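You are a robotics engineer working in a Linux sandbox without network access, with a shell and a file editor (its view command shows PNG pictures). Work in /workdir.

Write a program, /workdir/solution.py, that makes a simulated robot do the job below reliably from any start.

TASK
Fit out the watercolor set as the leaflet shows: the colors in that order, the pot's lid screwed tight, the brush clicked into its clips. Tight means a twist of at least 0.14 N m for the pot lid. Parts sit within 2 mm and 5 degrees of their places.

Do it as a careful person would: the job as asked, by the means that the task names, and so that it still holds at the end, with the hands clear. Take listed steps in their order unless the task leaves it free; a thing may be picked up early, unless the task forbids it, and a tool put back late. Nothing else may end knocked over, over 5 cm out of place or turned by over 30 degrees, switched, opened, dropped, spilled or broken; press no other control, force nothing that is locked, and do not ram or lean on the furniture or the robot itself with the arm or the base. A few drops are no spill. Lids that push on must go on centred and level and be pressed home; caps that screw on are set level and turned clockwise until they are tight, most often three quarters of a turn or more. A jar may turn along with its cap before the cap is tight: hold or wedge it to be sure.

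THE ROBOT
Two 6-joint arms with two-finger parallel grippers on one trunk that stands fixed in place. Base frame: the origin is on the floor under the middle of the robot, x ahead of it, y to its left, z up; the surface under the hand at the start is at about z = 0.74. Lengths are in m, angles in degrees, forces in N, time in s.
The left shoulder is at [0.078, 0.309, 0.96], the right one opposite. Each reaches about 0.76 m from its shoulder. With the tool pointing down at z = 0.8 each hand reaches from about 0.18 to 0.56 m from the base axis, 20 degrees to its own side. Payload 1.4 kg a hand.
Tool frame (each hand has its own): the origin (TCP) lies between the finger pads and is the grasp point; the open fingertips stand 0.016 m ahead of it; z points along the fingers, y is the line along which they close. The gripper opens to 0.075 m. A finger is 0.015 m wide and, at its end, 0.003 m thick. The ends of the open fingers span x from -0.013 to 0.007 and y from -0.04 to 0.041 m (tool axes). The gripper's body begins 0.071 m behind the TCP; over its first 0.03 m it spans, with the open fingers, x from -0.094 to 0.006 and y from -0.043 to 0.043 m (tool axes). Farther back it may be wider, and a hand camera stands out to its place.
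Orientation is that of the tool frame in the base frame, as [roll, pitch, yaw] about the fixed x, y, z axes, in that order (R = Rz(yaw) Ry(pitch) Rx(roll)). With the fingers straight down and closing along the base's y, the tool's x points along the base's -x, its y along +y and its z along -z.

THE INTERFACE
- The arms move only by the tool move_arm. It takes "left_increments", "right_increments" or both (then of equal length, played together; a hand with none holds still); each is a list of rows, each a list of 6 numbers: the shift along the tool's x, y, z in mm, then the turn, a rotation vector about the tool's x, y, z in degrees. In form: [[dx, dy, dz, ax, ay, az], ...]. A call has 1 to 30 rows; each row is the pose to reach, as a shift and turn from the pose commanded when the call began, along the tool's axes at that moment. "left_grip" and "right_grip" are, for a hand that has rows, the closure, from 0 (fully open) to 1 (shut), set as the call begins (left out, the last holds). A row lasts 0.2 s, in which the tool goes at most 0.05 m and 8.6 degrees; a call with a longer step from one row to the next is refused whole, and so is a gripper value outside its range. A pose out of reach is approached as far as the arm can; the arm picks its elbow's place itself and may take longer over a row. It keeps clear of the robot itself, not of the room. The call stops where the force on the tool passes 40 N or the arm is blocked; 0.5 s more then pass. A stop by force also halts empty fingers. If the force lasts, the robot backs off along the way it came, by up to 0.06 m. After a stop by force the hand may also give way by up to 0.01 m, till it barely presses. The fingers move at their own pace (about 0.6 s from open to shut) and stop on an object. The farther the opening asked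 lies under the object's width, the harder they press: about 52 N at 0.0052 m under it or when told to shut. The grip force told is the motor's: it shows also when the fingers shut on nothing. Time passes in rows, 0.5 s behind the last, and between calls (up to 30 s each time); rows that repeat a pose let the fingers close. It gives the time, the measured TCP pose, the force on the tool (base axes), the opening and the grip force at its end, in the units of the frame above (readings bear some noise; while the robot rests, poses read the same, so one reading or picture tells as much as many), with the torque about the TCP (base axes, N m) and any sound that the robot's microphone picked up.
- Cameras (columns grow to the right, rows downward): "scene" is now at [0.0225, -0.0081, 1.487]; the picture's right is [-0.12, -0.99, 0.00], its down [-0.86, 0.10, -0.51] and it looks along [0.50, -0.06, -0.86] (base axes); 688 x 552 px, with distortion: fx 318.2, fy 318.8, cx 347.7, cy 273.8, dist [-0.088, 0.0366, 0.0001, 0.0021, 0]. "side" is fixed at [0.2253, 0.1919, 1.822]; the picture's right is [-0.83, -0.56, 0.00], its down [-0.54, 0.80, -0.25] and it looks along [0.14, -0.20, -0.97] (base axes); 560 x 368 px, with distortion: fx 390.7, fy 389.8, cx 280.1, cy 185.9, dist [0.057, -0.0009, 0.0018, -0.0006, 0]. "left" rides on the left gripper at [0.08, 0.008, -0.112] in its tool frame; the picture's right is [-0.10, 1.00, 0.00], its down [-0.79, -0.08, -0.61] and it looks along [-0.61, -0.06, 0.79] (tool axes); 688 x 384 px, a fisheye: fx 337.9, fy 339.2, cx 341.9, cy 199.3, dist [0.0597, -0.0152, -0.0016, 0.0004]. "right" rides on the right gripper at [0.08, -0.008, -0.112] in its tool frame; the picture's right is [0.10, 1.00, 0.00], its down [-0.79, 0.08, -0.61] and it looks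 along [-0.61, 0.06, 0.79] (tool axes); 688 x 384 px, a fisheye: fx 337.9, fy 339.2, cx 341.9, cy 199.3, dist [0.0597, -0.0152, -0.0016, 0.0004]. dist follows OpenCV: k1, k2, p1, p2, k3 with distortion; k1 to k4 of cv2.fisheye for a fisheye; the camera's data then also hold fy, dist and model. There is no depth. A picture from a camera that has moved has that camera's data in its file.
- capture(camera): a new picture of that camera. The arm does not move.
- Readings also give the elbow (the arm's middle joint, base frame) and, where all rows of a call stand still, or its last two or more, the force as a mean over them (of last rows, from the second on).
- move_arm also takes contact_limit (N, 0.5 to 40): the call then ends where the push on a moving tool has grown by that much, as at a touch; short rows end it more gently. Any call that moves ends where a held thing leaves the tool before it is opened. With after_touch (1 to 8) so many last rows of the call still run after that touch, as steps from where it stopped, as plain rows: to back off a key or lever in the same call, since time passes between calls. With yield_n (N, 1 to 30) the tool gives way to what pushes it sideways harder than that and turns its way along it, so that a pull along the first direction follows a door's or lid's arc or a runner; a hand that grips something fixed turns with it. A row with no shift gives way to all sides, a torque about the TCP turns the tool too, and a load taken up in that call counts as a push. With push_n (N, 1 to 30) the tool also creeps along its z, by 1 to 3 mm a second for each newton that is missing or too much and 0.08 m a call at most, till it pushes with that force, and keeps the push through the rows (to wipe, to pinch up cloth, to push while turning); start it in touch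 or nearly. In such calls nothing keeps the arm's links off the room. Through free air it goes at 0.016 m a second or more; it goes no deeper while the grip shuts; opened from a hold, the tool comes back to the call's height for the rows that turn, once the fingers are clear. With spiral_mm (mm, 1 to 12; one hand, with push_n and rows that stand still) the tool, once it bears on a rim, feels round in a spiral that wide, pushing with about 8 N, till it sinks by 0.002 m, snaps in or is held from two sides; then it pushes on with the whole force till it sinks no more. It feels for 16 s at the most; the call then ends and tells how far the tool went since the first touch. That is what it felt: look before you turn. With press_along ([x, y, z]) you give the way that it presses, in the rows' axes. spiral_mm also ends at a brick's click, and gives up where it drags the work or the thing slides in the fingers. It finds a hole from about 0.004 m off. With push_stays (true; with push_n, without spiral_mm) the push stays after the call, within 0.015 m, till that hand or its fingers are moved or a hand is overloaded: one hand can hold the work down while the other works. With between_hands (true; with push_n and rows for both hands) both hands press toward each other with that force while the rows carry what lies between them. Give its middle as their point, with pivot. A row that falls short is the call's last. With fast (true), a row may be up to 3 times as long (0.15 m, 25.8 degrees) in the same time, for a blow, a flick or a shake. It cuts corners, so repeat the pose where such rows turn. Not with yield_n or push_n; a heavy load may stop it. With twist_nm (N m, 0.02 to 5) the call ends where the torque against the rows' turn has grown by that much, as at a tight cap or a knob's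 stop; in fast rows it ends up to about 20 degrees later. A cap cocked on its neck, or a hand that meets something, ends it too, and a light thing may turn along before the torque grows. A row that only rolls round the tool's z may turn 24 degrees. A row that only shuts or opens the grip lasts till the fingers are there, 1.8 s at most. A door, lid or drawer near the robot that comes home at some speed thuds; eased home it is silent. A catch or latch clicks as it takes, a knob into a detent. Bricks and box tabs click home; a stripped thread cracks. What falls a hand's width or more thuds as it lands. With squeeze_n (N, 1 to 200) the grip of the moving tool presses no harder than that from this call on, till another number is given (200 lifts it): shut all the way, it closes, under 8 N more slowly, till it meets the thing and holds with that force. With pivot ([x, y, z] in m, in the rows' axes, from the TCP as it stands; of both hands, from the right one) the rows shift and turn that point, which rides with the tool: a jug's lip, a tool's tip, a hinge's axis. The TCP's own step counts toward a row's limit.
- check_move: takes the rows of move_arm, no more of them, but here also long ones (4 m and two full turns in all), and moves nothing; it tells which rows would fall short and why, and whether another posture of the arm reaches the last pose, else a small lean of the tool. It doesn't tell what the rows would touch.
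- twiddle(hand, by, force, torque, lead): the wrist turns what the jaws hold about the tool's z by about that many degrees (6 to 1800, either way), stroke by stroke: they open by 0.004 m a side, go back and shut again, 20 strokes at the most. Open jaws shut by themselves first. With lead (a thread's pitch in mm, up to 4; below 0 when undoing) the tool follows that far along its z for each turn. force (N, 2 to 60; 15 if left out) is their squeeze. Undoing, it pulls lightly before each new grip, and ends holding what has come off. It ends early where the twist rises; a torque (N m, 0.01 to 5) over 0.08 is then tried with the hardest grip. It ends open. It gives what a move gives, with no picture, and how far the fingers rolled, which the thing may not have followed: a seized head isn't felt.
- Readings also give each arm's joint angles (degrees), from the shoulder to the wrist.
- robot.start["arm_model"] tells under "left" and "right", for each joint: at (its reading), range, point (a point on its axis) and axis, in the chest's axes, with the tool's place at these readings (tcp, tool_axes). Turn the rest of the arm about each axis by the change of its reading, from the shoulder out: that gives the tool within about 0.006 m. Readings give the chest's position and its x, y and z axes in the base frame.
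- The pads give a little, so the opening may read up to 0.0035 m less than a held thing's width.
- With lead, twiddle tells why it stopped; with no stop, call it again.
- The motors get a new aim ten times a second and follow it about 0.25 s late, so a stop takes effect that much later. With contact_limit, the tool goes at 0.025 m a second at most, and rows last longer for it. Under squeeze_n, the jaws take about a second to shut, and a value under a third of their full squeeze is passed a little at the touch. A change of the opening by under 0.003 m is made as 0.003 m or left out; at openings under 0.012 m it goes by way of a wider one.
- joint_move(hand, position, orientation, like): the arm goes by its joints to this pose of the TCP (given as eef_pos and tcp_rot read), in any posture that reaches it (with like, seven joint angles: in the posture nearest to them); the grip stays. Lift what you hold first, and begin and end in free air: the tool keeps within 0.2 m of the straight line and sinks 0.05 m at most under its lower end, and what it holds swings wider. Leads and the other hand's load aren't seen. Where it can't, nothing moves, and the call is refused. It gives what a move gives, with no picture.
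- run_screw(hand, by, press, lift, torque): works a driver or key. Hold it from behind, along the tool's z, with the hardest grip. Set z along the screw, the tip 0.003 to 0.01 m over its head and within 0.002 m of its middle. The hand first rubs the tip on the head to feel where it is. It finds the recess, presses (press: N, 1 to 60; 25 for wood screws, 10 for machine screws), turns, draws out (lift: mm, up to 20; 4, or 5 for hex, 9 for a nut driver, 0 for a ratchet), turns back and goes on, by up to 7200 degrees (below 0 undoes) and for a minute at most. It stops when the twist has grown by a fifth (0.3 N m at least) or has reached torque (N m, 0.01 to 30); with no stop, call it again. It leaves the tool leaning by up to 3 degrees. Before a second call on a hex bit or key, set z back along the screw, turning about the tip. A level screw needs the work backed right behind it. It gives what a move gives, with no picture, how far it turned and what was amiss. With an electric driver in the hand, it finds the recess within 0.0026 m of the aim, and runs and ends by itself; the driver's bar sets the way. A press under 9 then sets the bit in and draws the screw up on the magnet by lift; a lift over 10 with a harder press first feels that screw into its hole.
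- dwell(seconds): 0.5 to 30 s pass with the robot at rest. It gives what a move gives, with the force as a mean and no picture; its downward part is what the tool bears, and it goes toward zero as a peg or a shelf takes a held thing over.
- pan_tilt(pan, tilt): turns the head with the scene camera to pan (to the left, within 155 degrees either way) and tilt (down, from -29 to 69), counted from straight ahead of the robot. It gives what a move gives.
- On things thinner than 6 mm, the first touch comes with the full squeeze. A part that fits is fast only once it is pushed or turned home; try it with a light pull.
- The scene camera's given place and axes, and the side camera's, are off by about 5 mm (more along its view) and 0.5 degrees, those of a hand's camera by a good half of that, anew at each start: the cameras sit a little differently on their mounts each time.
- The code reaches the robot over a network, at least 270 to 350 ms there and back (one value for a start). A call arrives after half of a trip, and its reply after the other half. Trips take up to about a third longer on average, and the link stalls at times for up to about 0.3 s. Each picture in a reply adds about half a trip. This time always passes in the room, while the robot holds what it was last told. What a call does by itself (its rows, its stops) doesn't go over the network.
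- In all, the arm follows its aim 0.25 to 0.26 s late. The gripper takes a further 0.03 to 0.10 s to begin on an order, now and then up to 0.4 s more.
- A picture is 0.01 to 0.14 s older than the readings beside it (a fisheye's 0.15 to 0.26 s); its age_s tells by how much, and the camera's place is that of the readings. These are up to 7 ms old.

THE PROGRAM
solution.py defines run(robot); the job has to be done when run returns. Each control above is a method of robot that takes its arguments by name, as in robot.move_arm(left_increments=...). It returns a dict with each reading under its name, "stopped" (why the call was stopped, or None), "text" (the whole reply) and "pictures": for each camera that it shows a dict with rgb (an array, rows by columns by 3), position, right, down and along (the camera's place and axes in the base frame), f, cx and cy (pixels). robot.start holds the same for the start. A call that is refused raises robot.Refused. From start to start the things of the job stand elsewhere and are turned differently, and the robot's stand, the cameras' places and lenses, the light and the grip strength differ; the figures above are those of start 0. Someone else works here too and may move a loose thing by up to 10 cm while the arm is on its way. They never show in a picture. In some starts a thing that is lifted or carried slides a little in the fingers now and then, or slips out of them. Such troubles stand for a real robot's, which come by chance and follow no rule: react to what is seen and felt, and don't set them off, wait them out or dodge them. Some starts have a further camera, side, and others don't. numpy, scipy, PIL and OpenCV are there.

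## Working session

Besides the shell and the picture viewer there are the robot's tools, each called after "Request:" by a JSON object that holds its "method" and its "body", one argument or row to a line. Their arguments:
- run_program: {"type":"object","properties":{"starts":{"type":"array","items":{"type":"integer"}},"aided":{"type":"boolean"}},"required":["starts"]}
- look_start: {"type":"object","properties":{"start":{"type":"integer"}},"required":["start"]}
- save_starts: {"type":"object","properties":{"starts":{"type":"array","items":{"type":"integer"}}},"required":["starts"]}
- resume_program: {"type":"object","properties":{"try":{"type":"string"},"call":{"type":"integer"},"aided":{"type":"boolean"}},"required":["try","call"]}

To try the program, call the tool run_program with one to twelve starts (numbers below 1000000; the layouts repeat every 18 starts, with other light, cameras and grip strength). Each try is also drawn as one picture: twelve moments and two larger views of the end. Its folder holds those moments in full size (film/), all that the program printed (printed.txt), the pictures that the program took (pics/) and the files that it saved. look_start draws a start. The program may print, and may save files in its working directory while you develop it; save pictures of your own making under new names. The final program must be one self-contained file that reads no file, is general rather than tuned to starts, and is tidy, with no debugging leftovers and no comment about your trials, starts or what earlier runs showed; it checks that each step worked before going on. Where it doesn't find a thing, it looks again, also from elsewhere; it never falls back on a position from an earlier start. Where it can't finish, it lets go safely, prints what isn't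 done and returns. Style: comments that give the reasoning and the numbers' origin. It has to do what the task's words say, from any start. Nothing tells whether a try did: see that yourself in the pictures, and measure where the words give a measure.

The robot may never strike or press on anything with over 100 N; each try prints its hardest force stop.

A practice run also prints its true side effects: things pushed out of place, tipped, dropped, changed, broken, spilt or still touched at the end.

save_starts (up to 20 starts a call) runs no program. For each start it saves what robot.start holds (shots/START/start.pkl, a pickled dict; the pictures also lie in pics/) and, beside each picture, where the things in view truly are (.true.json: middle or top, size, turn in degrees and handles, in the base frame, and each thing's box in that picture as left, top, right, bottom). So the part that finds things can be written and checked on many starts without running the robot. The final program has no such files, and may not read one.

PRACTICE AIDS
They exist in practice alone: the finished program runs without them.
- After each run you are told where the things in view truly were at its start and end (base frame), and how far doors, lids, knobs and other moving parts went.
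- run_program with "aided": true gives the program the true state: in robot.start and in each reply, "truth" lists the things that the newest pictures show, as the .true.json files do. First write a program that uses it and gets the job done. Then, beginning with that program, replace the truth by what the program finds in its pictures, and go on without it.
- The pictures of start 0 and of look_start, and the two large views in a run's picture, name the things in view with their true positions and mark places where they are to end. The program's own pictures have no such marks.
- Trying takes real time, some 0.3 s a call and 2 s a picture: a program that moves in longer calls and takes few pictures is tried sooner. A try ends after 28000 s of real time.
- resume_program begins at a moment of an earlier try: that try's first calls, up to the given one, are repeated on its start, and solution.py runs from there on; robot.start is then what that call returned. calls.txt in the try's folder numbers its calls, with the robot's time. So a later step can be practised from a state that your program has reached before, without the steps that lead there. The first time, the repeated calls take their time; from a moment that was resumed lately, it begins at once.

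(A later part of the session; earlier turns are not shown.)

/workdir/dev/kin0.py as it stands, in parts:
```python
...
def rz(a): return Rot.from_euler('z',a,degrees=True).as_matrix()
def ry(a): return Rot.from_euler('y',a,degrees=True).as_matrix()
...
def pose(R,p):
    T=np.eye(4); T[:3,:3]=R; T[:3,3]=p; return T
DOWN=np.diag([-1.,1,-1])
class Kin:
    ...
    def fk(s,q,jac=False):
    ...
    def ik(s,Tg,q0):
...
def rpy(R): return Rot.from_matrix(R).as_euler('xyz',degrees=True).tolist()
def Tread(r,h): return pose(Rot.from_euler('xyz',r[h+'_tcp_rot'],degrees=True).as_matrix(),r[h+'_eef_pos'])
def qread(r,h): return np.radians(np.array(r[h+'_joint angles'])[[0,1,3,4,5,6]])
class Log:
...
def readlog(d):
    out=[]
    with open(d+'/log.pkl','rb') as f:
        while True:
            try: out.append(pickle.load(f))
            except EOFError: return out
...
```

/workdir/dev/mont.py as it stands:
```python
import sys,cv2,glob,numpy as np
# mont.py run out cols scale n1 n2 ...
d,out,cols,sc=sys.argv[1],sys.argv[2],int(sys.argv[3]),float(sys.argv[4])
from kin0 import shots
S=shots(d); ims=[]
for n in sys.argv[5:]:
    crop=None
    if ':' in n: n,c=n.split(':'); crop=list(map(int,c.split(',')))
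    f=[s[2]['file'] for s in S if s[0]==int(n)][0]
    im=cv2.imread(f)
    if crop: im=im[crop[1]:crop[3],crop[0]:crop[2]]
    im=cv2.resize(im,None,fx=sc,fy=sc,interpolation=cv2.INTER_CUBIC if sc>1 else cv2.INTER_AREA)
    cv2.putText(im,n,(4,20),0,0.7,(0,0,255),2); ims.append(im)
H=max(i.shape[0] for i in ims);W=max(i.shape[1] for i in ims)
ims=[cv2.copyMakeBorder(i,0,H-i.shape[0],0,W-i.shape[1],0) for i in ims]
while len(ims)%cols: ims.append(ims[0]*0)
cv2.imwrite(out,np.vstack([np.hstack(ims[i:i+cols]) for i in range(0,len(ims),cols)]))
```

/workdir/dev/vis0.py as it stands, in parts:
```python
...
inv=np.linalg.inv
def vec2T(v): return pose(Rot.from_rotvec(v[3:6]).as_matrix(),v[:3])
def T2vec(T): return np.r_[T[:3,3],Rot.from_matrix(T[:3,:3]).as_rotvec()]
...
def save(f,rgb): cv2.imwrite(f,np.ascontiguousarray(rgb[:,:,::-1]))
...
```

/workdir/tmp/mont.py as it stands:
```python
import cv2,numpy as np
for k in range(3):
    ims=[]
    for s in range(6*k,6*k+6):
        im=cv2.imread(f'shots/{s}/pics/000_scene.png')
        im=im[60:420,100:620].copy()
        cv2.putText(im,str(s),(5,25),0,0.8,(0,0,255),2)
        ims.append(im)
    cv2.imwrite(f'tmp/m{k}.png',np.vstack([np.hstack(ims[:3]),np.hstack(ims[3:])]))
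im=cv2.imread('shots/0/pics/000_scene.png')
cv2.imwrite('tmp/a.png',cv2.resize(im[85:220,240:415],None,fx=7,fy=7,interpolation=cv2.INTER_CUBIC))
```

```bash
cd /workdir/dev; cat > t8.py <<'E'
from blk0 import *
np.set_printoptions(precision=2,suppress=True,linewidth=200)
D=pickle.load(open('../tmp/D3.pkl','rb')); K=pickle.load(open('../tmp/K.pkl','rb'))
U=np.r_[[1e3]*3,[57.3]*3]
M={'left':vec2T(np.array([79.94,7.98,-113.59,-28.44,-31.38,91.78])/U),'right':vec2T(np.array([79.82,-7.8,-111.06,-30.57,-27.73,81.11])/U)}
def skew(v): return np.array([[0,-v[2],v[1]],[v[2],0,-v[0]],[-v[1],v[0],0]])
ST=(8,5,11,4)
def run(feats,show=False):
    # parameters
    idx={};pri=[]
    def P(name,sig):
        if name not in idx: idx[name]=np.arange(len(pri),len(pri)+len(sig)); pri.extend(sig)
        return idx[name]
    def terms(o):
        st,h=o['st'],o['h']; t=[(P((st,h,'off'),[.05]*6),np.ones(6))]
        sg=np.tanh((o['q']-o['qp'])/.01); mir=np.array([1,1,1,1,1,1])
        if 'sag' in feats: t.append((P('sag',[.02]*6),o['tau']))
        if 'sagi' in feats: t.append((P((st,h,'sag'),[.003]*6),o['tau']))
        if 'lash' in feats: t.append((P('lash',[.02]*6),sg))
        if 'lashi' in feats: t.append((P((st,h,'lash'),[.005]*6),sg))
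        if 'sgn' in feats: t.append((P('sgn',[.02]*6),np.tanh(o['tau']/.1)))
        if 'gain' in feats: t.append((P((st,h,'gain'),[.02]*6),o['q']-np.radians([0,30,90,50,90,0])))
        if 'sin' in feats: t.append((P((st,h,'sin'),[.01]*6),np.sin(o['q'])));t.append((P((st,h,'cos'),[.01]*6),np.cos(o['q'])))
        return t
    for o in D:
        terms(o);P((o['st'],o['h'],'mount'),[.004]*3+[.006]*3);P((o['st'],'blk'),[.0004,.0004,.0003,.0005,.0005,.005])
        if 'base' in feats:P((o['st'],o['h'],'base'),[.004]*3+[.01]*3)
    pri=np.array(pri); x=np.zeros(len(pri))
    for it in range(6):
        A=np.diag(1/pri**2);b=-x/pri**2
        for o in D:
            st,h=o['st'],o['h'];t=terms(o);q=o['q']+sum(x[i]*f for i,f in t)
            T,J,_,_=K[st,h].fk(q,True)
            B=np.eye(4)
            if 'base' in feats:
                c0=pose(np.eye(3),K[st,h].pt[0]);B=c0@vec2T(x[idx[st,h,'base']])@inv(c0);T=B@T
            Tc=T@vec2T(x[idx[st,h,'mount']])@M[h]; Tb=o['Tb']@vec2T(x[idx[st,'blk']])
            Tm=Tb@inv(o['T'])@inv(M[h])@inv(vec2T(x[idx[st,h,'mount']]))  # measured tool
            e=np.r_[Tm[:3,3]-T[:3,3],Rot.from_matrix(Tm[:3,:3]@T[:3,:3].T).as_rotvec()]
            def ad(F): return np.block([[F[:3,:3],skew(F[:3,3]-T[:3,3])@F[:3,:3]],[np.zeros((3,3)),F[:3,:3]]])
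            Jx=np.zeros((6,len(x)))
            for i,f in t: Jx[:,i]+=J*f
            Jx[:,idx[st,h,'mount']]=ad(T);Jx[:,idx[st,'blk']]=-ad(Tb)
            if 'base' in feats: Jx[:,idx[st,h,'base']]=ad(c0)
            C=ad(Tc)@o['cov']@ad(Tc).T*3+np.diag([.0003]*3+[.001]*3)**2
            W=inv(C);m=e@W@e;W=W/(1+m/30)
            A+=Jx.T@W@Jx;b+=Jx.T@W@e;o['e']=e;o['eq']=np.linalg.solve(J,e)
        x+=np.linalg.solve(A,b)
    E=np.array([o['e'] for o in D])*U
    print(feats,'mad',np.median(abs(E),0)*1.48,'p95',np.percentile(abs(E),95,axis=0))
    if show:
        for k,i in idx.items(): print(k,x[i]*(U if k[-1] in('mount','blk','base') else 57.3))
    return x,idx
if __name__=='__main__':
  for f in([],['sag'],['sag','lash'],['sag','lash','sgn'],['sag','lash','base'],['sag','lash','gain'],['sag','lash','sagi'],['sag','lash','lashi'],['sag','lash','sin']): run(f)
  run(['sag','lash','sgn'],True)
E
python3 t8.py
```

```text
[] mad [0.79 0.86 0.78 0.2  0.23 0.2 ] p95 [2.19 1.93 1.57 0.49 0.55 0.36]
['sag'] mad [0.77 0.85 0.8  0.22 0.22 0.19] p95 [2.14 1.97 1.55 0.51 0.58 0.35]
['sag', 'lash'] mad [0.67 0.71 0.73 0.18 0.21 0.12] p95 [1.8  1.94 1.43 0.5  0.59 0.29]
['sag', 'lash', 'sgn'] mad [0.67 0.65 0.72 0.18 0.21 0.12] p95 [1.72 1.8  1.4  0.49 0.58 0.29]
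['sag', 'lash', 'base'] mad [0.55 0.56 0.43 0.13 0.15 0.08] p95 [1.46 1.58 1.09 0.43 0.5  0.2 ]
['sag', 'lash', 'gain'] mad [0.67 0.65 0.61 0.19 0.21 0.13] p95 [1.6  1.73 1.47 0.55 0.57 0.29]
['sag', 'lash', 'sagi'] mad [0.67 0.67 0.63 0.19 0.2  0.12] p95 [1.78 1.77 1.32 0.55 0.62 0.28]
['sag', 'lash', 'lashi'] mad [0.68 0.7  0.7  0.18 0.18 0.12] p95 [1.77 1.9  1.44 0.5  0.61 0.3 ]
['sag', 'lash', 'sin'] mad [0.64 0.63 0.62 0.19 0.2  0.12] p95 [1.54 1.74 1.44 0.55 0.54 0.28]
['sag', 'lash', 'sgn'] mad [0.67 0.65 0.72 0.18 0.21 0.12] p95 [1.72 1.8  1.4  0.49 0.58 0.29]
(8, 'right', 'off') [-1.61 -0.01 -0.36  1.3   0.51  2.31]
sag [0.   0.03 0.08 0.21 0.2  0.12]
lash [-0.15 -0.04  0.01 -0.   -0.07 -0.05]
sgn [ 0.   -0.03  0.03  0.15  0.05  1.21]
(8, 'right', 'mount') [-0.91  0.46 -1.7   0.    0.01  0.03]
(8, 'blk') [ 7.72  2.35  0.59 -0.12  0.04 -1.13]
(8, 'left', 'off') [ 1.4  -0.39  0.52 -3.28  0.22  2.28]
(8, 'left', 'mount') [-2.41  1.77 -0.85  0.13  0.16 -0.04]
(5, 'right', 'off') [ 0.25 -0.12 -0.2  -0.16  3.06  2.07]
(5, 'right', 'mount') [-2.55  0.7   0.05  0.04 -0.15  0.03]
(5, 'blk') [-0.87  4.23  0.41 -0.12 -0.23 -1.08]
(5, 'left', 'off') [ 1.04  0.15 -0.33 -2.35  0.1  -3.42]
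(5, 'left', 'mount') [-1.37  0.83 -1.7  -0.32 -0.33  0.04]
(11, 'right', 'off') [ 0.84 -0.64  0.87 -3.39  0.04  2.88]
(11, 'right', 'mount') [-0.11 -1.03 -0.42  0.17 -0.18  0.05]
(11, 'blk') [-6.07  3.63  0.73 -0.31  0.02  1.7 ]
(11, 'left', 'off') [-1.13  0.59 -0.38  0.22  0.44 -2.13]
(11, 'left', 'mount') [ 0.42  1.82 -1.18 -0.28 -0.15  0.02]
(4, 'right', 'off') [-0.65 -0.11  0.07 -0.36  0.28  0.64]
(4, 'right', 'mount') [-3.77 -2.17  0.   -0.16  0.04  0.02]
(4, 'blk') [-2.74  0.18 -0.08  0.19  0.02 -0.48]
(4, 'left', 'off') [-0.48  0.36 -0.   -1.14 -1.2   1.99]
(4, 'left', 'mount') [-3.34  4.22  4.56 -0.26  0.05 -0.05]
```

```bash
cd /workdir/dev; cat > t9.py <<'E'
from blk0 import *
np.set_printoptions(precision=2,suppress=True,linewidth=200)
D=pickle.load(open('../tmp/D3.pkl','rb')); K=pickle.load(open('../tmp/K.pkl','rb'))
U=np.r_[[1e3]*3,[57.3]*3]
M={'left':vec2T(np.array([79.94,7.98,-113.59,-28.44,-31.38,91.78])/U),'right':vec2T(np.array([79.82,-7.8,-111.06,-30.57,-27.73,81.11])/U)}
def skew(v): return np.array([[0,-v[2],v[1]],[v[2],0,-v[0]],[-v[1],v[0],0]])
def fkg(k,q,g):
    T=np.eye(4);F=[];A=[];P=[]
    for i in range(6):
        c=pose(np.eye(3),k.pt[i]); T=T@c@vec2T(g[i]); F.append(T); A.append(T[:3,:3]@k.ax[i]);P.append(T[:3,3])
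        T=T@pose(Rot.from_rotvec(k.ax[i]*(q[i]-k.at[i])).as_matrix(),[0,0,0])@inv(c)
    T=T@k.T0;A=np.array(A);P=np.array(P)
    return T,np.vstack([np.cross(A,T[:3,3]-P).T,A.T]),F
def run(feats,gs,show=False):
    idx={};pri=[]
    def P(name,sig):
        if name not in idx: idx[name]=np.arange(len(pri),len(pri)+len(sig)); pri.extend(sig)
        return idx[name]
    def terms(o):
        st,h=o['st'],o['h']; t=[(P((st,h,'off'),[.03]*6),np.ones(6))]
        sg=np.tanh((o['q']-o['qp'])/.01)
        if 'sag' in feats: t.append((P('sag',[.02]*6),o['tau']))
        if 'sagi' in feats: t.append((P((st,h,'sag'),[.003]*6),o['tau']))
        if 'lash' in feats: t.append((P('lash',[.02]*6),sg))
        if 'lashi' in feats: t.append((P((st,h,'lash'),[.005]*6),sg))
        if 'sgn' in feats: t.append((P('sgn',[.02]*5+[1e-6]),np.tanh(o['tau']/.1)))
        if 'gain' in feats: t.append((P((st,h,'gain'),[.02]*6),o['q']-np.radians([0,30,90,50,90,0])))
        return t
    for o in D:
        terms(o);P((o['st'],o['h'],'mount'),[.004]*3+[.006]*3);P((o['st'],'blk'),[.0004,.0004,.0003,.0005,.0005,.005])
        for j in range(6): P((o['st'],o['h'],j),[gs[min(j,1)][0]]*3+[gs[min(j,1)][1]]*3)
    pri=np.array(pri); x=np.zeros(len(pri))
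    for it in range(5):
        A=np.diag(1/pri**2);b=-x/pri**2;cost=0
        for o in D:
            st,h=o['st'],o['h'];t=terms(o);q=o['q']+sum(x[i]*f for i,f in t)
            T,J,F=fkg(K[st,h],q,[x[idx[st,h,j]] for j in range(6)])
            Tc=T@vec2T(x[idx[st,h,'mount']])@M[h]; Tb=o['Tb']@vec2T(x[idx[st,'blk']])
            Tm=Tb@inv(o['T'])@inv(M[h])@inv(vec2T(x[idx[st,h,'mount']]))
            e=np.r_[Tm[:3,3]-T[:3,3],Rot.from_matrix(Tm[:3,:3]@T[:3,:3].T).as_rotvec()]
            def ad(F): return np.block([[F[:3,:3],skew(F[:3,3]-T[:3,3])@F[:3,:3]],[np.zeros((3,3)),F[:3,:3]]])
            Jx=np.zeros((6,len(x)))
            for i,f in t: Jx[:,i]+=J*f
            Jx[:,idx[st,h,'mount']]=ad(T);Jx[:,idx[st,'blk']]=-ad(Tb)
            for j in range(6): Jx[:,idx[st,h,j]]=ad(F[j])
            C=ad(Tc)@o['cov']@ad(Tc).T*3+np.diag([.0003]*3+[.001]*3)**2
            W=inv(C);m=e@W@e;W=W/(1+m/30);cost+=30*np.log(1+m/30)
            A+=Jx.T@W@Jx;b+=Jx.T@W@e;o['e']=e;o['eq']=np.linalg.solve(J,e)
        x+=np.linalg.solve(A,b)
    E=np.array([o['e'] for o in D])*U
    print(feats,gs,'mad',np.median(abs(E),0)*1.48,'p95',np.percentile(abs(E),95,axis=0),'evid %.0f'%(cost+((x/pri)**2).sum()+np.linalg.slogdet(A)[1]+2*np.log(pri).sum()))
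    if show:
        for k,i in idx.items():
            if k[-1] not in(1,2,3,4,5): print(k,x[i]*(U if k[-1] in('mount','blk',0) else 57.3))
    return x,idx
if __name__=='__main__':
  f=['sag','lash']
  for gs in([(.004,.01),(1e-6,1e-6)],[(.004,.01),(.001,1e-6)],[(.004,.01),(1e-6,.003)],[(.004,.01),(.001,.003)],[(.001,.003),(.001,.003)],[(.002,.006),(.002,.006)]): run(f,gs)
  gs=[(.004,.01),(.001,.003)]
  for f in (['lash'],['sag','lash','sgn'],['sag','lash','gain'],['sag','lash','lashi'],['sag','lash','sagi']): run(f,gs)
  run(['sag','lash'],gs,True)
E
python3 t9.py
```

```text
['sag', 'lash'] [(0.004, 0.01), (1e-06, 1e-06)] mad [0.55 0.56 0.43 0.13 0.15 0.08] p95 [1.46 1.58 1.09 0.42 0.5  0.2 ] evid 3616
['sag', 'lash'] [(0.004, 0.01), (0.001, 1e-06)] mad [0.57 0.52 0.4  0.13 0.15 0.08] p95 [1.43 1.55 1.04 0.42 0.5  0.21] evid 3623
['sag', 'lash'] [(0.004, 0.01), (1e-06, 0.003)] mad [0.56 0.56 0.41 0.13 0.14 0.08] p95 [1.45 1.53 1.07 0.43 0.5  0.2 ] evid 3662
['sag', 'lash'] [(0.004, 0.01), (0.001, 0.003)] mad [0.57 0.53 0.4  0.13 0.15 0.09] p95 [1.38 1.46 1.01 0.43 0.5  0.21] evid 3661
['sag', 'lash'] [(0.001, 0.003), (0.001, 0.003)] mad [0.57 0.56 0.42 0.14 0.15 0.08] p95 [1.35 1.56 1.02 0.44 0.51 0.21] evid 3895
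['sag', 'lash'] [(0.002, 0.006), (0.002, 0.006)] mad [0.55 0.56 0.4  0.13 0.14 0.09] p95 [1.37 1.44 1.   0.44 0.51 0.21] evid 3798
['lash'] [(0.004, 0.01), (0.001, 0.003)] mad [0.57 0.54 0.42 0.14 0.15 0.08] p95 [1.38 1.46 1.   0.44 0.54 0.21] evid 3856
['sag', 'lash', 'sgn'] [(0.004, 0.01), (0.001, 0.003)] mad [0.56 0.5  0.41 0.12 0.15 0.08] p95 [1.34 1.54 1.05 0.43 0.5  0.2 ] evid 3587
['sag', 'lash', 'gain'] [(0.004, 0.01), (0.001, 0.003)] mad [0.55 0.53 0.4  0.13 0.14 0.08] p95 [1.37 1.48 1.02 0.43 0.52 0.2 ] evid 3844
['sag', 'lash', 'lashi'] [(0.004, 0.01), (0.001, 0.003)] mad [0.55 0.53 0.39 0.12 0.14 0.08] p95 [1.36 1.43 1.06 0.43 0.49 0.2 ] evid 3858
['sag', 'lash', 'sagi'] [(0.004, 0.01), (0.001, 0.003)] mad [0.56 0.52 0.41 0.12 0.14 0.08] p95 [1.37 1.47 1.01 0.42 0.51 0.21] evid 3705
['sag', 'lash'] [(0.004, 0.01), (0.001, 0.003)] mad [0.57 0.53 0.4  0.13 0.15 0.09] p95 [1.38 1.46 1.01 0.43 0.5  0.21] evid 3661
(8, 'right', 'off') [-0.48 -0.24  0.32  1.43  0.5   2.31]
sag [0.   0.06 0.04 0.5  0.71 0.02]
lash [-0.15 -0.03  0.   -0.01 -0.06 -0.04]
(8, 'right', 'mount') [-0.91  0.61 -2.91  0.01  0.02  0.09]
(8, 'blk') [ 0.08  0.02  0.03 -0.01 -0.   -0.08]
(8, 'right', 0) [ 6.6   1.31 -2.49  0.39 -0.64 -0.05]
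(8, 'left', 'off') [ 0.76  0.22 -0.66 -2.49 -0.21  2.85]
(8, 'left', 'mount') [-2.82  1.06 -0.17  0.    0.27 -0.12]
(8, 'left', 0) [-7.9   6.88 -3.19 -0.   -0.86 -0.08]
(5, 'right', 'off') [0.69 0.13 0.09 0.02 2.62 1.76]
(5, 'right', 'mount') [-2.4   0.56  0.02  0.   -0.19  0.07]
(5, 'blk') [-0.04 -0.01  0.05 -0.   -0.01 -0.27]
(5, 'right', 0) [ 1.55  0.87 -2.23  0.16 -0.97  0.08]
(5, 'left', 'off') [ 0.03 -0.11 -0.42 -1.7  -0.27 -3.38]
(5, 'left', 'mount') [-1.63  1.09 -2.98 -0.23 -0.26  0.13]
(5, 'left', 0) [-5.86 -2.32 -6.1  -0.21 -0.8  -0.  ]
(11, 'right', 'off') [-0.24  0.09  0.1  -3.05 -0.35  3.19]
(11, 'right', 'mount') [-0.28 -1.15  0.77  0.05 -0.13  0.13]
(11, 'blk') [-0.02  0.08  0.05 -0.01  0.    0.31]
(11, 'right', 0) [-10.93  -3.9   -1.9   -0.18  -1.3   -0.03]
(11, 'left', 'off') [ 0.27 -0.29  0.37  0.54  0.25 -2.02]
(11, 'left', 'mount') [ 0.18  2.06 -0.89 -0.17 -0.08  0.07]
(11, 'left', 0) [ 3.88  0.24 -6.1   0.06 -0.84 -0.03]
(4, 'right', 'off') [ 0.23  0.26  0.5  -0.33 -0.06  1.01]
(4, 'right', 'mount') [-3.91 -2.07 -1.02 -0.14  0.06  0.05]
(4, 'blk') [-0.03  0.02  0.02  0.01  0.   -0.09]
(4, 'right', 0) [ 3.93 -1.38 -2.95  0.35 -1.17  0.03]
(4, 'left', 'off') [-0.55  0.1   0.21 -0.94 -1.76  2.36]
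(4, 'left', 'mount') [-3.4   3.87  4.95 -0.33  0.07 -0.12]
(4, 'left', 0) [-2.1   3.87  0.17  0.17 -0.84  0.06]
```

```bash
cd /workdir/dev; cat > t10.py <<'E'
from blk0 import *
np.set_printoptions(precision=2,suppress=True,linewidth=200)
K=pickle.load(open('../tmp/K.pkl','rb'))
R=[]
for gi,st in enumerate((8,5,11,4)):
    L=readlog(f'../runs/005_start{st}');cmd={};qc={}
    for i,(nm,kw,r) in enumerate(L):
        if nm=='joint_move':
            h=kw['hand'];cmd[h]=pose(Rot.from_euler('xyz',kw['orientation'],degrees=True).as_matrix(),kw['position']);qc[h]=K[st,h].ik(cmd[h],qread(r,h))[0];ql=K[st,h].ik(Tread(r,h),qread(r,h))[0]
        if nm=='move_arm' and L[i+1][0]=='dwell':
            h='left' if 'left_increments' in kw else 'right';rows=np.array(kw[h+'_increments']);k=K[st,h]
            Ts=[cmd[h]@vec2T(np.r_[w[:3]/1e3,np.radians(w[3:])]) for w in rows];cmd[h]=Ts[-1]
            q=k.ik(Ts[-1],qread(r,h))[0];qb=k.ik(Ts[-2],q)[0]
            q1=k.ik(Tread(r,h),q)[0];q2=k.ik(Tread(L[i+1][2],h),q)[0]
            R.append(dict(g=gi*2+(h=='left'),v=q-qb,d=q-qc[h],e1=q1-q,e2=q2-q,mv=q2-ql,q=q,small=len(rows)<=2 and abs(rows[-1,:3]).max()<12,eprev=ql-qc[h]));qc[h]=q;ql=q2
W=230;im=np.full((W*3,W*6,3),255,np.uint8)
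cols=[(255,0,0),(0,150,0),(0,0,255),(0,0,0),(255,128,0),(200,0,200),(0,180,180),(128,128,128)]
for o in R:
    for j in range(6):
        for r,(x,y) in enumerate([(o['v'][j]*57.3/4,o['e2'][j]*57.3/1.5),(o['v'][j]*57.3/4,(o['e2']-o['e1'])[j]*57.3/.5),((o['d'][j]-o['eprev'][j])*57.3/2.5,o['mv'][j]*57.3/2.5)]):
            if r==2 and not o['small']: continue
            cv2.circle(im,(int(j*W+W/2+np.clip(x,-1,1)*W*.48),int(r*W+W/2-np.clip(y,-1,1)*W*.48)),2,cols[o['g']],-1)
for j in range(6):
    for r in range(3): cv2.rectangle(im,(j*W,r*W),(j*W+W,r*W+W),0);cv2.line(im,(j*W,r*W+W//2),(j*W+W,r*W+W//2),(200,200,200));cv2.line(im,(j*W+W//2,r*W),(j*W+W//2,r*W+W),(200,200,200))
save('../tmp/a.png',im)
for g in range(8):
    e=np.array([o['e2'] for o in R if o['g']==g and not o['small']])*57.3;v=np.array([o['v'] for o in R if o['g']==g and not o['small']])*57.3
    print(g,np.array([np.median(e[v[:,j]>.2,j]) for j in range(6)]),np.array([np.median(e[v[:,j]<-.2,j]) for j in range(6)]))
E
python3 t10.py
```

```text
0 [-0.18 -0.76 -0.41 -0.62 -0.38 -0.43] [0.23 1.05 0.62 0.49 0.45 0.44]
1 [-3.92 -1.45  3.12 -3.69 -3.47  4.61] [-3.51 -0.18  3.58 -3.01 -2.23  5.52]
2 [-0.24 -1.01 -0.38 -0.77 -0.56 -0.4 ] [0.24 1.05 0.67 0.49 0.62 0.35]
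3 [-0.18 -0.77 -0.5  -0.43 -0.61 -0.48] [0.18 0.81 0.58 0.46 0.59 0.42]
4 [ -0.27  -0.67  -0.89  -0.35  -0.63 -13.43] [ 3.25  2.25  0.39  2.98  0.66 -1.56]
5 [-0.34 -0.43 -2.09 -0.31 -0.61 -0.76] [-1.35  1.46  0.21  2.49 -0.08  0.14]
6 [-0.19 -0.51 -0.46 -0.65 -0.52 -0.44] [0.12 0.77 0.54 0.56 0.55 0.36]
7 [-1.18  2.48 -5.99  2.5  -3.64  4.75] [-0.36  4.03 -4.34  5.45 -1.95  5.51]
```

View /workdir/tmp/a.png

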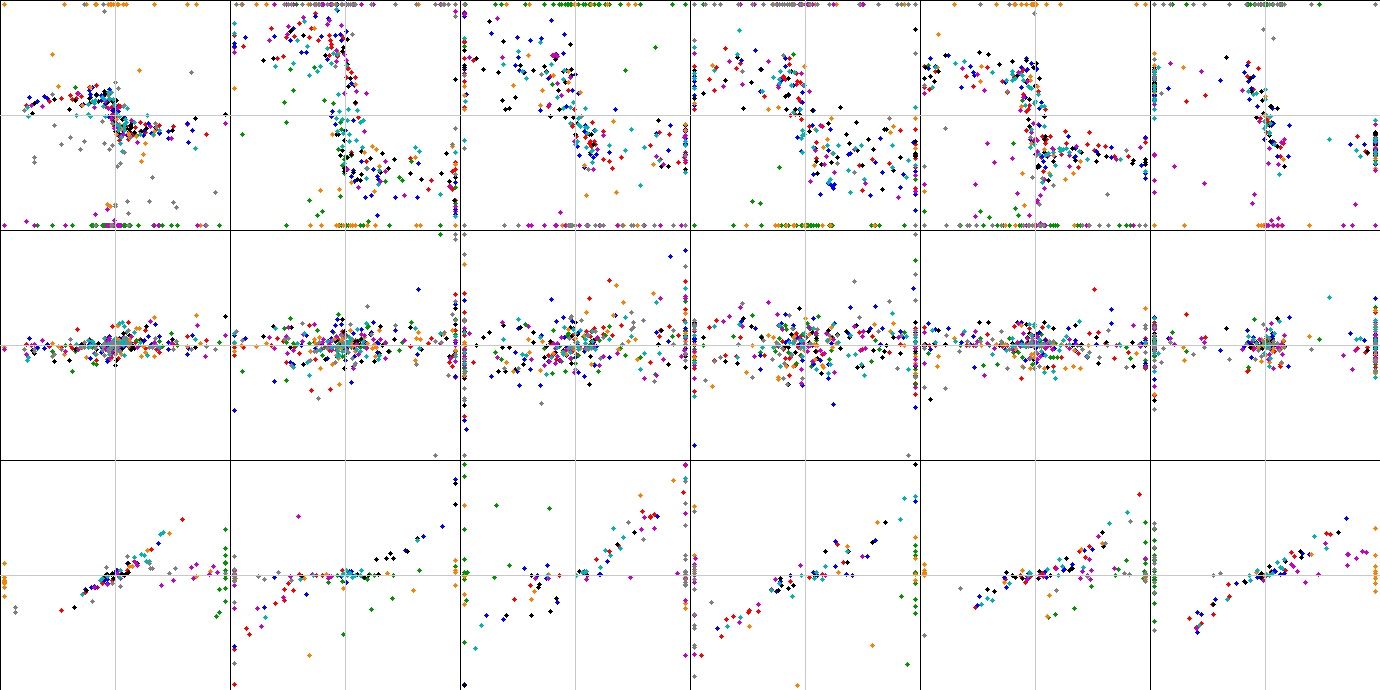

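```bash
cd /workdir/dev; cat > t11.py <<'E'
from blk0 import *
np.set_printoptions(precision=2,suppress=True,linewidth=200)
K=pickle.load(open('../tmp/K.pkl','rb'))
X=[];Y=[];Q=[];V=[]
for gi,st in enumerate((8,5,11,4)):
    L=readlog(f'../runs/005_start{st}');cmd={};bad={}
    base=set(L[-2][2])|set(L[3][2])
    for i,(nm,kw,r) in enumerate(L):
        if nm=='joint_move':
            h=kw['hand'];cmd[h]=pose(Rot.from_euler('xyz',kw['orientation'],degrees=True).as_matrix(),kw['position']);bad[h]=False
        if nm=='move_arm' and L[i+1][0]=='dwell':
            h='left' if 'left_increments' in kw else 'right';rows=np.array(kw[h+'_increments']);k=K[st,h]
            Ts=[cmd[h]@vec2T(np.r_[w[:3]/1e3,np.radians(w[3:])]) for w in rows];cmd[h]=Ts[-1]
            r2=L[i+1][2];q=k.ik(Ts[-1],qread(r,h))[0];q2=k.ik(Tread(r2,h),q)[0]
            ex={a:b for a,b in r.items() if a not in base and 'allow' not in a and 'mean' not in a}
            if ex or (abs(q-q2).max()>.035 and not bad[h]): print(st,i,h,ex,np.degrees(q),np.degrees(q2-q),len(rows),r['clock']-[x for x in L[:i] if 'clock' in x[2]][-1][2]['clock'])
            if abs(q-q2).max()>.035 or ex: bad[h]=True
            if not bad[h]:
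                J=k.fk(q2,True)[1];X.append(q-q2);Y.append(-J.T@np.r_[r2[h+'_mean force'],r2[h+'_ft_torque']]);Q.append(q)
X=np.array(X);Y=np.array(Y)
for j in range(6):
    p=np.polyfit(X[:,j],Y[:,j],1);print(j,p,np.std(Y[:,j]-np.polyval(p,X[:,j])),np.std(Y[:,j]))
E
python3 t11.py
```

```text
8 150 left {'left hand out of reach, approached as far as the arm can': "row 7 (row 7: the arm would meet the robot's body; short by 0.007 m and 3.0 degrees)"} [ 66.62  37.54  94.03  42.62 130.76  67.05] [-3.96  3.62 -7.12  5.74 -2.59  7.7 ] 8 2.5999999999999943
5 180 left {} [  31.65   67.52   33.31   81.08   69.26 -109.8 ] [ 0.    0.49 -2.76  1.16 -0.64 -0.35] 4 2.1000000000000227
11 50 right {'right hand out of reach, approached as far as the arm can': "row 7 (row 7: the arm would meet the robot's body; short by 0.009 m and 4.0 degrees)"} [ 58.15   9.59 139.35  -1.93 112.59  36.04] [-2.13  2.25 -5.27  5.97 -4.11 -3.12] 7 2.8999999999999915
11 65 right {'right hand out of reach, approached as far as the arm can': 'row 7 (row 7: joint 4 at its end (1 is at the shoulder); short by 0.007 m and 7.0 degrees)'} [22.54 54.36 64.03 74.89 63.23 73.14] [  9.5    5.64 -17.06  11.96  13.88 -51.94] 15 2.9000000000000057
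11 77 right {'right hand out of reach, approached as far as the arm can': 'row 21 (row 21: joint 6 at its end (1 is at the shoulder); short by 0.002 m and 5.0 degrees)'} [ 30.64  29.03  97.05  44.9   67.57 -56.16] [ -1.24   3.03  -3.09  10.97  -1.8  -60.69] 21 5.799999999999997
11 83 right {'right hand out of reach, approached as far as the arm can': 'row 16 (row 16: joint 6 at its end (1 is at the shoulder); short by 0.004 m and 5.0 degrees)'} [ 40.69  47.95  70.9   61.58  79.58 -86.43] [  5.68 -22.85  36.93 -22.     4.45 -30.43] 18 4.599999999999994
11 101 right {'right hand out of reach, approached as far as the arm can': "row 10 (row 10: the arm would meet the robot's body; short by 0.004 m and 3.0 degrees)"} [ 62.54  44.35  66.55  74.56 106.7   86.5 ] [  0.6  -39.72  70.69 -57.38   2.75 -82.63] 16 3.4000000000000057
11 116 right {'right hand out of reach, approached as far as the arm can': 'row 2 (row 2: joint 6 at its end (1 is at the shoulder); short by 0.007 m and 5.0 degrees)'} [ 61.81  21.67 124.5   23.7  115.39 -88.63] [ -0.53  10.46 -13.07   5.29  -7.8  -28.23] 9 1.8000000000000114
11 119 right {'right hand out of reach, approached as far as the arm can': 'row 9 (row 9: joint 4 at its end (1 is at the shoulder); short by 0.006 m and 7.0 degrees)'} [ 47.13  44.52  75.65  64.9   92.77 -45.11] [ 10.12  25.9  -40.52  21.95   5.84 -23.74] 9 3.3000000000000114
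11 207 left {'left hand out of reach, approached as far as the arm can': "row 3 (row 3: the arm would meet the robot's body; short by 0.007 m and 4.0 degrees)"} [ 66.55  30.67 105.34  34.23 126.37  68.11] [-2.54  1.9  -3.66  4.13 -4.   -2.09] 3 2.099999999999966
11 210 left {'left hand out of reach, approached as far as the arm can': "row 1 (row 1: the arm would meet the robot's body; short by 0.003 m and 0.0 degrees)"} [ 66.14  32.26 104.    33.8  125.77  67.23] [-2.13  0.29 -2.28  4.55 -3.4  -1.2 ] 2 1.6000000000000227
4 29 right {} [31.06 39.17 83.14 55.18 89.34 51.91] [ 0.14 -1.37  2.19 -1.79  0.69 -0.56] 6 2.6999999999999957
4 153 left {'left hand out of reach, approached as far as the arm can': "row 12 (row 12: the arm would meet the robot's body; short by 0.01 m and 6.0 degrees)"} [ 70.22  40.27  89.36  45.43 128.57  70.03] [-3.5   0.66 -2.39  1.98 -5.51  1.59] 12 3.9000000000000057
4 156 left {'left hand out of reach, approached as far as the arm can': "row 1 (row 1: the arm would meet the robot's body; short by 0.003 m and 1.0 degrees)"} [ 70.06  38.96  92.85  42.4  129.06  70.62] [-3.3   1.93 -5.86  5.04 -6.    1.04] 2 1.6999999999999886
4 159 left {'left hand out of reach, approached as far as the arm can': "row 2 (row 2: the arm would meet the robot's body; short by 0.004 m and 1.0 degrees)"} [ 69.81  39.39  92.91  42.7  128.64  70.5 ] [-3.01  1.57 -6.02  4.85 -5.55  1.16] 2 1.8000000000000114
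4 165 left {'left hand out of reach, approached as far as the arm can': 'row 3 (row 3: joint 4 at its end (1 is at the shoulder); short by 0.012 m and 3.0 degrees)'} [ 40.08  65.29  30.44  82.95  73.5  -77.08] [ -0.64   6.62 -12.18   3.9   -2.39   5.22] 3 2.1999999999999886
0 [43.42 -0.04] 0.2220433723472261 0.27601578738194266
1 [-17.03  -0.17] 0.28441198467291334 0.38690922283435997
2 [83.66  0.13] 0.5647565317465023 1.0190127870662402
3 [-49.87   0.03] 0.5922307945750733 0.7822429626806897
4 [-0.2  0. ] 0.07035556809240408 0.07037925633005825
5 [4.58 0.01] 0.12008805182769361 0.12499841254821122
```

```bash
cd /workdir; cat > solution.py <<'E'
import sys; sys.path.insert(0,'/workdir/dev')
from vis0 import *
np.set_printoptions(precision=2,suppress=True,linewidth=200)
U=np.r_[[1e3]*3,[57.3]*3]
def run(robot):
    robot=Log(robot); s=robot.start
    K={h:Kin(s['arm_model'][h],np.array(s['chest position'])) for h in('left','right')}
    rng=np.random.default_rng(1); cmd={}
    def jm(h,T):
        r=robot.joint_move(hand=h,position=T[:3,3].tolist(),orientation=rpy(T[:3,:3])); cmd[h]=T; return r
    def send(h,qs,**kw):
        Ts=[K[h].fk(q) for q in qs]
        r=robot.move_arm(**{h+'_increments':[(T2vec(inv(cmd[h])@T)*[1e3,1e3,1e3,*[180/np.pi]*3]).tolist() for T in Ts]},**kw); cmd[h]=Ts[-1]
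        if r['stopped'] or 'reach' in r['text']: print('!!',r['text'][-300:])
        return r
    def rd(h,r): return K[h].ik(Tread(r,h),qread(r,h))[0]
    h='right';k=K[h]
    r=jm(h,pose(DOWN,[.36,-.2,.9]))
    for i in range(8):
        r=robot.dwell(seconds=.5); print(r['clock'],r[h+'_eef_pos'],r[h+'_tcp_rot'],r[h+'_joint angles'])
    F=np.radians([.2,.85,.5,.55,.55,.42])
    # slow ramps, one joint at a time
    qc=k.ik(cmd[h],qread(r,h))[0]
    for j in range(6):
        out=[]
        for d in [.25]*8+[-.25]*12:
            qc=qc.copy(); qc[j]+=np.radians(d*(1.3 if j==1 else .5 if j==0 else 1)); r=send(h,[qc]); out.append((np.degrees(qc[j]),np.degrees(rd(h,r)[j])))
        out=np.array(out); print('ramp',j,np.diff(out[:,1]),'\n   lag',out[:,0]-out[:,1])
    for n in range(10):
        while 1:
            T=pose(rz(rng.uniform(-60,60))@ry(-rng.uniform(0,25))@DOWN,[rng.uniform(.3,.5),rng.uniform(-.3,-.1),.85])
            qt,ok=k.ik(T,qc); qh,ok2=k.ik(pose(np.eye(3),[0,0,.03])@T,qc)
            if ok and ok2 and max(qt[3],qh[3])<1.4: break
        m=int(np.abs(qh-qc).max()/.08)+3
        r=send(h,[qc+(qh-qc)*(i+1)/m for i in range(m)]); q=rd(h,r)
        sg=np.sign(qt-q)
        r=send(h,[q+(qt-q)*f+.85*F*sg for f in(.3,.6,.8,.93,1)]); qc=qt+.85*F*sg
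        print('target',n)
        for it in range(5):
            q=rd(h,r); e=qt-q
            print('   ',(Tread(r,h)[:3,3]-T[:3,3])*1e3,np.degrees(e),np.degrees(qc-q))
            if it==4: break
            big=np.abs(e)>np.radians([.03,.03,.04,.08,.08,.15]); s2=np.sign(e)
            qc=np.where(big,np.where(s2==np.sign(qc-q),qc+e,qt+.8*F*s2),qc)
            r=send(h,[qc])
    # look at the right gripper with the left camera
    jm('right',pose(DOWN,[.36,-.03,.93]))
    jm('left',pose(rz(-90)@ry(-35)@DOWN,[.37,.13,.93])); robot.dwell(seconds=.5); robot.capture(camera='left'); robot.capture(camera='right')
    jm('left',pose(rz(-90)@ry(-35)@DOWN,[.33,.13,1.0])); robot.dwell(seconds=.5); robot.capture(camera='left')
    jm('right',pose(rz(90)@DOWN,[.36,-.03,.93])); robot.dwell(seconds=.5); robot.capture(camera='left'); robot.capture(camera='right')
    jm('left',pose(rz(-90)@ry(-35)@DOWN,[.37,.15,.93])); robot.dwell(seconds=.5); robot.capture(camera='left'); robot.capture(camera='scene')
E
```

```text
(no output)
```

Request:
{"method": "run_program", "body": {
  "starts": [5]
}}

```text
start 5: the program crashed; ended at 235 s after 198 calls; force stops 0; side effects: none; picture: runs/006_start5/film.png
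truly, at the start (base frame, m): paint set block middle [0.448, -0.007, 0.755], turned -176.0 degrees; pan rack middle [0.49, 0.253, 0.754], turned -90.0 degrees; pan rack middle [0.628, 0.024, 0.746], turned 96.0 degrees; watercolor cake middle [0.43, 0.213, 0.755], turned 70.0 degrees; watercolor cake middle [0.477, 0.133, 0.752], turned -16.0 degrees; watercolor cake middle [0.422, 0.29, 0.755], turned -16.0 degrees; watercolor cake middle [0.554, 0.279, 0.755], turned -79.0 degrees; watercolor cake middle [0.546, 0.368, 0.753], turned -162.0 degrees; watercolor cake middle [0.563, 0.147, 0.755], turned 140.0 degrees; watercolor cake middle [0.465, 0.358, 0.755], turned 159.0 degrees; watercolor cake middle [0.284, 0.209, 0.747], turned -18.0 degrees; water pot middle [0.637, -0.113, 0.763], turned 171.0 degrees; mixing dish middle [0.422, -0.301, 0.757], turned 53.0 degrees; pot lid middle [0.726, -0.241, 0.746], turned 120.0 degrees; travel brush middle [0.351, -0.24, 0.761], turned -88.0 degrees; yellow t-shirt middle [0.472, -0.523, 0.762], its own corners (two of the hem, then the upper outer ends) [[0.421, -0.53, 0.745], [0.44, -0.521, 0.742], [0.51, -0.58, 0.741], [0.388, -0.445, 0.741]], the middle of its top edge [0.52, -0.479, 0.742], 22% lying open
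truly, at the end (base frame, m): paint set block middle [0.448, -0.007, 0.755], turned -176.0 degrees; pan rack middle [0.49, 0.253, 0.754], turned -90.0 degrees; pan rack middle [0.628, 0.024, 0.746], turned 96.0 degrees; watercolor cake middle [0.43, 0.213, 0.755], turned 70.0 degrees; watercolor cake middle [0.477, 0.133, 0.752], turned -16.0 degrees; watercolor cake middle [0.422, 0.29, 0.755], turned -16.0 degrees; watercolor cake middle [0.554, 0.279, 0.755], turned -79.0 degrees; watercolor cake middle [0.546, 0.368, 0.753], turned -162.0 degrees; watercolor cake middle [0.563, 0.147, 0.755], turned 140.0 degrees; watercolor cake middle [0.465, 0.358, 0.755], turned 159.0 degrees; watercolor cake middle [0.284, 0.209, 0.747], turned -18.0 degrees; water pot middle [0.637, -0.113, 0.763], turned 171.0 degrees; mixing dish middle [0.422, -0.301, 0.757], turned 53.0 degrees; pot lid middle [0.726, -0.241, 0.746], turned 120.0 degrees; travel brush middle [0.351, -0.24, 0.761], turned -88.0 degrees; brush and pot board middle [0.426, -0.247, 0.751], turned -88.0 degrees
07  0.11] [-0.15  0.74  0.33  0.34 -0.53 -0.22]
target 7
    [-0.51  0.33 -0.1 ] [ 0.01 -0.17  0.27 -0.44  0.17  0.11] [-0.16  0.55  0.7  -0.9   0.64  0.47]
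    [-0.21  0.13 -1.  ] [-0.02 -0.02 -0.25  0.32 -0.03 -0.17] [-0.19 -0.7   0.45 -0.58  0.62  0.19]
    [-1.61 -0.47 -1.  ] [ 0.05 -0.06 -0.12 -0.18  0.01  0.05] [-0.12 -0.74 -0.52  0.26  0.65 -0.29]
    [-0.21  0.63 -0.6 ] [-0.15 -0.04 -0.11  0.17 -0.06  0.16] [ 0.01 -0.78 -0.63 -0.27  0.58 -0.17]
    [ 0.19 -0.47  0.5 ] [-0.01 -0.08  0.25 -0.34 -0.23 -0.23] [-0.17 -0.86 -0.38  0.1   0.41  0.11]
target 8
    [-0.5  -0.26 -0.4 ] [-0.04  0.05 -0.17  0.09 -0.08  0.04] [ 0.13  0.77  0.26 -0.38 -0.55 -0.32]
    [-0.   -1.66 -0.9 ] [ 0.19 -0.03 -0.16  0.07  0.01  0.25] [ 0.03  0.74 -0.56  0.51 -0.53 -0.11]
    [-0.   -0.76  0.7 ] [ 0.15  0.06  0.1  -0.25  0.13  0.02] [ 0.17 -0.62 -0.46  0.19 -0.42  0.36]
    [ 1.   -0.86 -0.8 ] [ 0.07 -0.07 -0.12  0.32 -0.28 -0.13] [ 0.24  0.61  0.28 -0.12  0.16  0.21]
    [-1.2  -0.26  0.1 ] [-0.02  0.    0.08 -0.4   0.02 -0.15] [ 0.22 -0.68 -0.32  0.04 -0.42  0.18]
target 9
    [-0.87 -0.77  0.1 ] [ 0.14  0.18 -0.22  0.05  0.02  0.08] [-0.03  0.9   0.2  -0.42  0.49  0.44]
    [-0.47  0.93 -1.2 ] [-0.14 -0.17 -0.07  0.03  0.   -0.32] [ 0.02  0.74 -0.47 -0.43  0.47  0.04]
    [-0.57 -0.07 -0.1 ] [-0.01  0.03 -0.07 -0.03 -0.03  0.12] [-0.17 -0.65 -0.54 -0.5   0.44 -0.22]
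    [-0.57 -0.47 -1.  ] [ 0.07 -0.17 -0.02 -0.    0.01  0.18] [-0.09  0.51 -0.56 -0.47  0.48 -0.16]
    [1.13 0.93 0.  ] [-0.14 -0.06  0.08  0.17  0.02 -0.15] [ 0.02 -0.74 -0.46 -0.3   0.48  0.19]
Traceback (most recent call last):
  File "solution.py", line 50, in run
    jm('right',pose(rz(90)@DOWN,[.36,-.03,.93])); robot.dwell(seconds=.5); robot.capture(camera='left'); robot.capture(camera='right')
    ~~^^^^^^^^^^^^^^^^^^^^^^^^^^^^^^^^^^^^^^^^^^
  File "solution.py", line 10, in jm
    r=robot.joint_move(hand=h,position=T[:3,3].tolist(),orientation=rpy(T[:3,:3])); cmd[h]=T; return r
  File "/workdir/dev/kin0.py", line 46, in f
    r=getattr(s.r,name)(**kw)
Refused: it found no way there; nothing moved
```

```bash
cd /workdir; head -45 runs/006_start5/printed.txt; python3 dev/mont.py runs/006_start5 tmp/a.png 2 1 $(grep capture runs/006_start5/calls.txt | cut -d' ' -f1)
```

```text
2.7 [0.3579, -0.2009, 0.9025] [179.8, 0.0, -179.6] [16.1, 20.4, 0.0, 98.2, 61.4, 89.8, 15.7]
4.0 [0.3579, -0.2009, 0.9025] [179.8, 0.0, -179.6] [16.1, 20.4, 0.0, 98.2, 61.4, 89.8, 15.7]
5.3 [0.358, -0.2009, 0.9025] [179.8, 0.0, -179.6] [16.1, 20.4, 0.0, 98.2, 61.3, 89.8, 15.7]
6.6 [0.358, -0.2009, 0.9025] [179.8, 0.0, -179.6] [16.1, 20.4, 0.0, 98.2, 61.3, 89.8, 15.7]
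7.9 [0.358, -0.2009, 0.9025] [179.8, 0.0, -179.6] [16.1, 20.4, 0.0, 98.2, 61.3, 89.8, 15.7]
9.2 [0.3581, -0.2009, 0.9025] [179.8, 0.0, -179.6] [16.1, 20.4, 0.0, 98.2, 61.3, 89.8, 15.7]
10.5 [0.3581, -0.2009, 0.9025] [179.8, 0.0, -179.6] [16.1, 20.4, 0.0, 98.2, 61.3, 89.8, 15.7]
11.8 [0.3582, -0.2009, 0.9025] [179.8, 0.0, -179.6] [16.1, 20.4, 0.0, 98.2, 61.3, 89.8, 15.7]
ramp 0 [ 0.18  0.06  0.03  0.13 -0.    0.27  0.02  0.   -0.04 -0.17  0.02 -0.12  0.01 -0.12  0.02 -0.17 -0.12 -0.04 -0.16] 
   lag [ 0.19  0.13  0.19  0.29  0.29  0.42  0.27  0.38  0.25  0.17  0.22  0.07  0.06 -0.08 -0.08 -0.23 -0.19 -0.19 -0.27 -0.23]
ramp 1 [ 0.1   0.73  0.07  0.37  0.33  0.22  0.63  0.04 -0.   -0.08 -0.   -0.01 -0.31 -0.32 -0.31 -0.4  -0.37 -0.03 -0.38] 
   lag [ 0.71  0.94  0.53  0.79  0.74  0.74  0.84  0.54  0.17 -0.15 -0.4  -0.73 -1.04 -1.05 -1.06 -1.07 -1.   -0.95 -1.25 -1.2 ]
ramp 2 [ 0.26  0.51  0.12  0.1   0.29  0.13  0.25  0.08 -0.04 -0.03 -0.3  -0.06 -0.03 -0.3  -0.48 -0.58 -0.05 -0.24 -0.2 ] 
   lag [ 0.26  0.25 -0.02  0.12  0.27  0.23  0.35  0.35  0.02 -0.19 -0.41 -0.35 -0.54 -0.76 -0.72 -0.48 -0.15 -0.36 -0.36 -0.41]
ramp 3 [ 0.12 -0.09  0.4   0.58 -0.06  0.22  0.13  0.02 -0.26  0.1  -0.09 -0.01  0.02 -0.3  -0.   -0.35 -0.38 -0.01 -0.49] 
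   lag [ 0.27  0.41  0.74  0.6   0.27  0.58  0.61  0.74  0.46  0.47  0.12 -0.04 -0.28 -0.55 -0.5  -0.74 -0.64 -0.51 -0.76 -0.52]
ramp 4 [ 0.19  0.    0.12  0.53  0.    0.1   0.53 -0.09  0.12  0.   -0.17 -0.03 -0.39  0.1  -0.42 -0.21 -0.   -0.29 -0.32] 
   lag [ 0.34  0.4   0.65  0.77  0.49  0.74  0.89  0.61  0.45  0.08 -0.17 -0.26 -0.48 -0.34 -0.69 -0.52 -0.56 -0.81 -0.77 -0.7 ]
ramp 5 [ 0.    0.32  0.56  0.    0.02  0.48  0.    0.    0.01 -0.04 -0.11  0.02 -0.18 -0.11 -0.61  0.   -0.5  -0.14  0.11] 
   lag [ 0.27  0.52  0.45  0.13  0.38  0.62  0.39  0.64  0.39  0.13 -0.08 -0.23 -0.5  -0.57 -0.71 -0.36 -0.61 -0.36 -0.47 -0.82]
target 0
    [-1.23 -0.13 -0.8 ] [-0.02 -0.02 -0.13 -0.03  0.2   0.1 ] [ 0.15  0.7   0.29 -0.5   0.67  0.46]
    [-0.63 -0.83 -2.1 ] [-0.03 -0.38 -0.01 -0.05 -0.17 -0.06] [ 0.14  0.34 -0.41 -0.52  0.5   0.3 ]
    [ 0.47 -0.43 -0.9 ] [ 0.16 -0.23  0.07  0.03  0.11  0.01] [ 0.   -0.91 -0.33 -0.44 -0.33  0.37]
    [ 0.87 -0.53  0.8 ] [ 0.19  0.16 -0.02  0.04  0.01 -0.17] [ 0.19 -0.75  0.38 -0.43  0.45  0.19]
    [-0.03  0.17 -0.1 ] [-0.03  0.01 -0.05  0.11  0.03  0.16] [ 0.16  0.69  0.35 -0.36  0.47 -0.18]
target 1
    [-0.04 -0.54  1.2 ] [-0.01  0.24 -0.09 -0.01 -0.21 -0.02] [-0.18  0.96  0.33 -0.48 -0.67 -0.37]
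    [-1.04 -0.04 -1.6 ] [ 0.08 -0.27  0.05 -0.17  0.3   0.22] [-0.09  0.69 -0.35 -0.63 -0.37 -0.14]
    [-0.74  0.66 -1.2 ] [-0.13 -0.2   0.04 -0.11 -0.08 -0.08] [ 0.03 -0.88  0.44 -0.74  0.36  0.26]
    [ 0.86 -0.64 -1.3 ] [ 0.09 -0.16 -0.05  0.29 -0.08 -0.12] [-0.07 -1.04  0.39 -0.45  0.36  0.21]
    [-0.24  0.96 -0.6 ] [-0.08 -0.05 -0.07  0.09  0.11 -0.1 ] [ 0.08 -1.09 -0.47  0.53 -0.33  0.23]
target 2
    [-0.3  -1.73  0.8 ] [ 0.09  0.08  0.03 -0.24 -0.28  0.14] [ 0.26  0.81  0.45 -0.71 -0.75 -0.21]
    [1.1  0.07 0.5 ] [0.12 0.03 0.09 0.13 0.27 0.17] [ 0.39  0.84  0.52 -0.58 -0.48 -0.19]
    [-2.9   0.17 -1.  ] [-0.2  -0.16 -0.07 -0.49 -0.19 -0.05] [ 0.18  0.68  0.45 -0.05  0.25  0.28]
    [-0.6  -0.23 -0.4 ] [ 0.04 -0.17  0.15 -0.27  0.04 -0.11] [-0.12 -0.85 -0.25 -0.32 -0.4   0.22]
    [-0.7   1.17 -1.  ] [-0.17 -0.06 -0.14  0.11  0.01 -0.12] [-0.01 -0.91  0.26 -0.21 -0.43  0.22]
target 3
    [-0.44 -1.    0.1 ] [ 0.18 -0.13  0.23 -0.46  0.06  0.03] [ 0.35  0.6   0.66 -0.93  0.52  0.38]
    [-0.44  0.2  -0.9 ] [-0.06 -0.05 -0.17  0.19 -0.03 -0.13] [ 0.28 -0.73  0.48 -0.74  0.44  0.23]
    [ 0.36 -0.6  -0.1 ] [ 0.13  0.05 -0.1   0.16 -0.01 -0.11] [-0.03 -0.68 -0.5   0.6   0.46  0.25]
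    [-0.84 -0.4  -0.3 ] [-0.03 -0.03 -0.01 -0.21 -0.14 -0.24] [ 0.13  0.65 -0.51  0.38  0.32  0.12]
    [ 1.06 -0.2   1.  ] [ 0.11  0.04  0.2  -0.07  0.06  0.17] [-0.05 -0.64 -0.3  -0.51 -0.38 -0.17]
target 4
```

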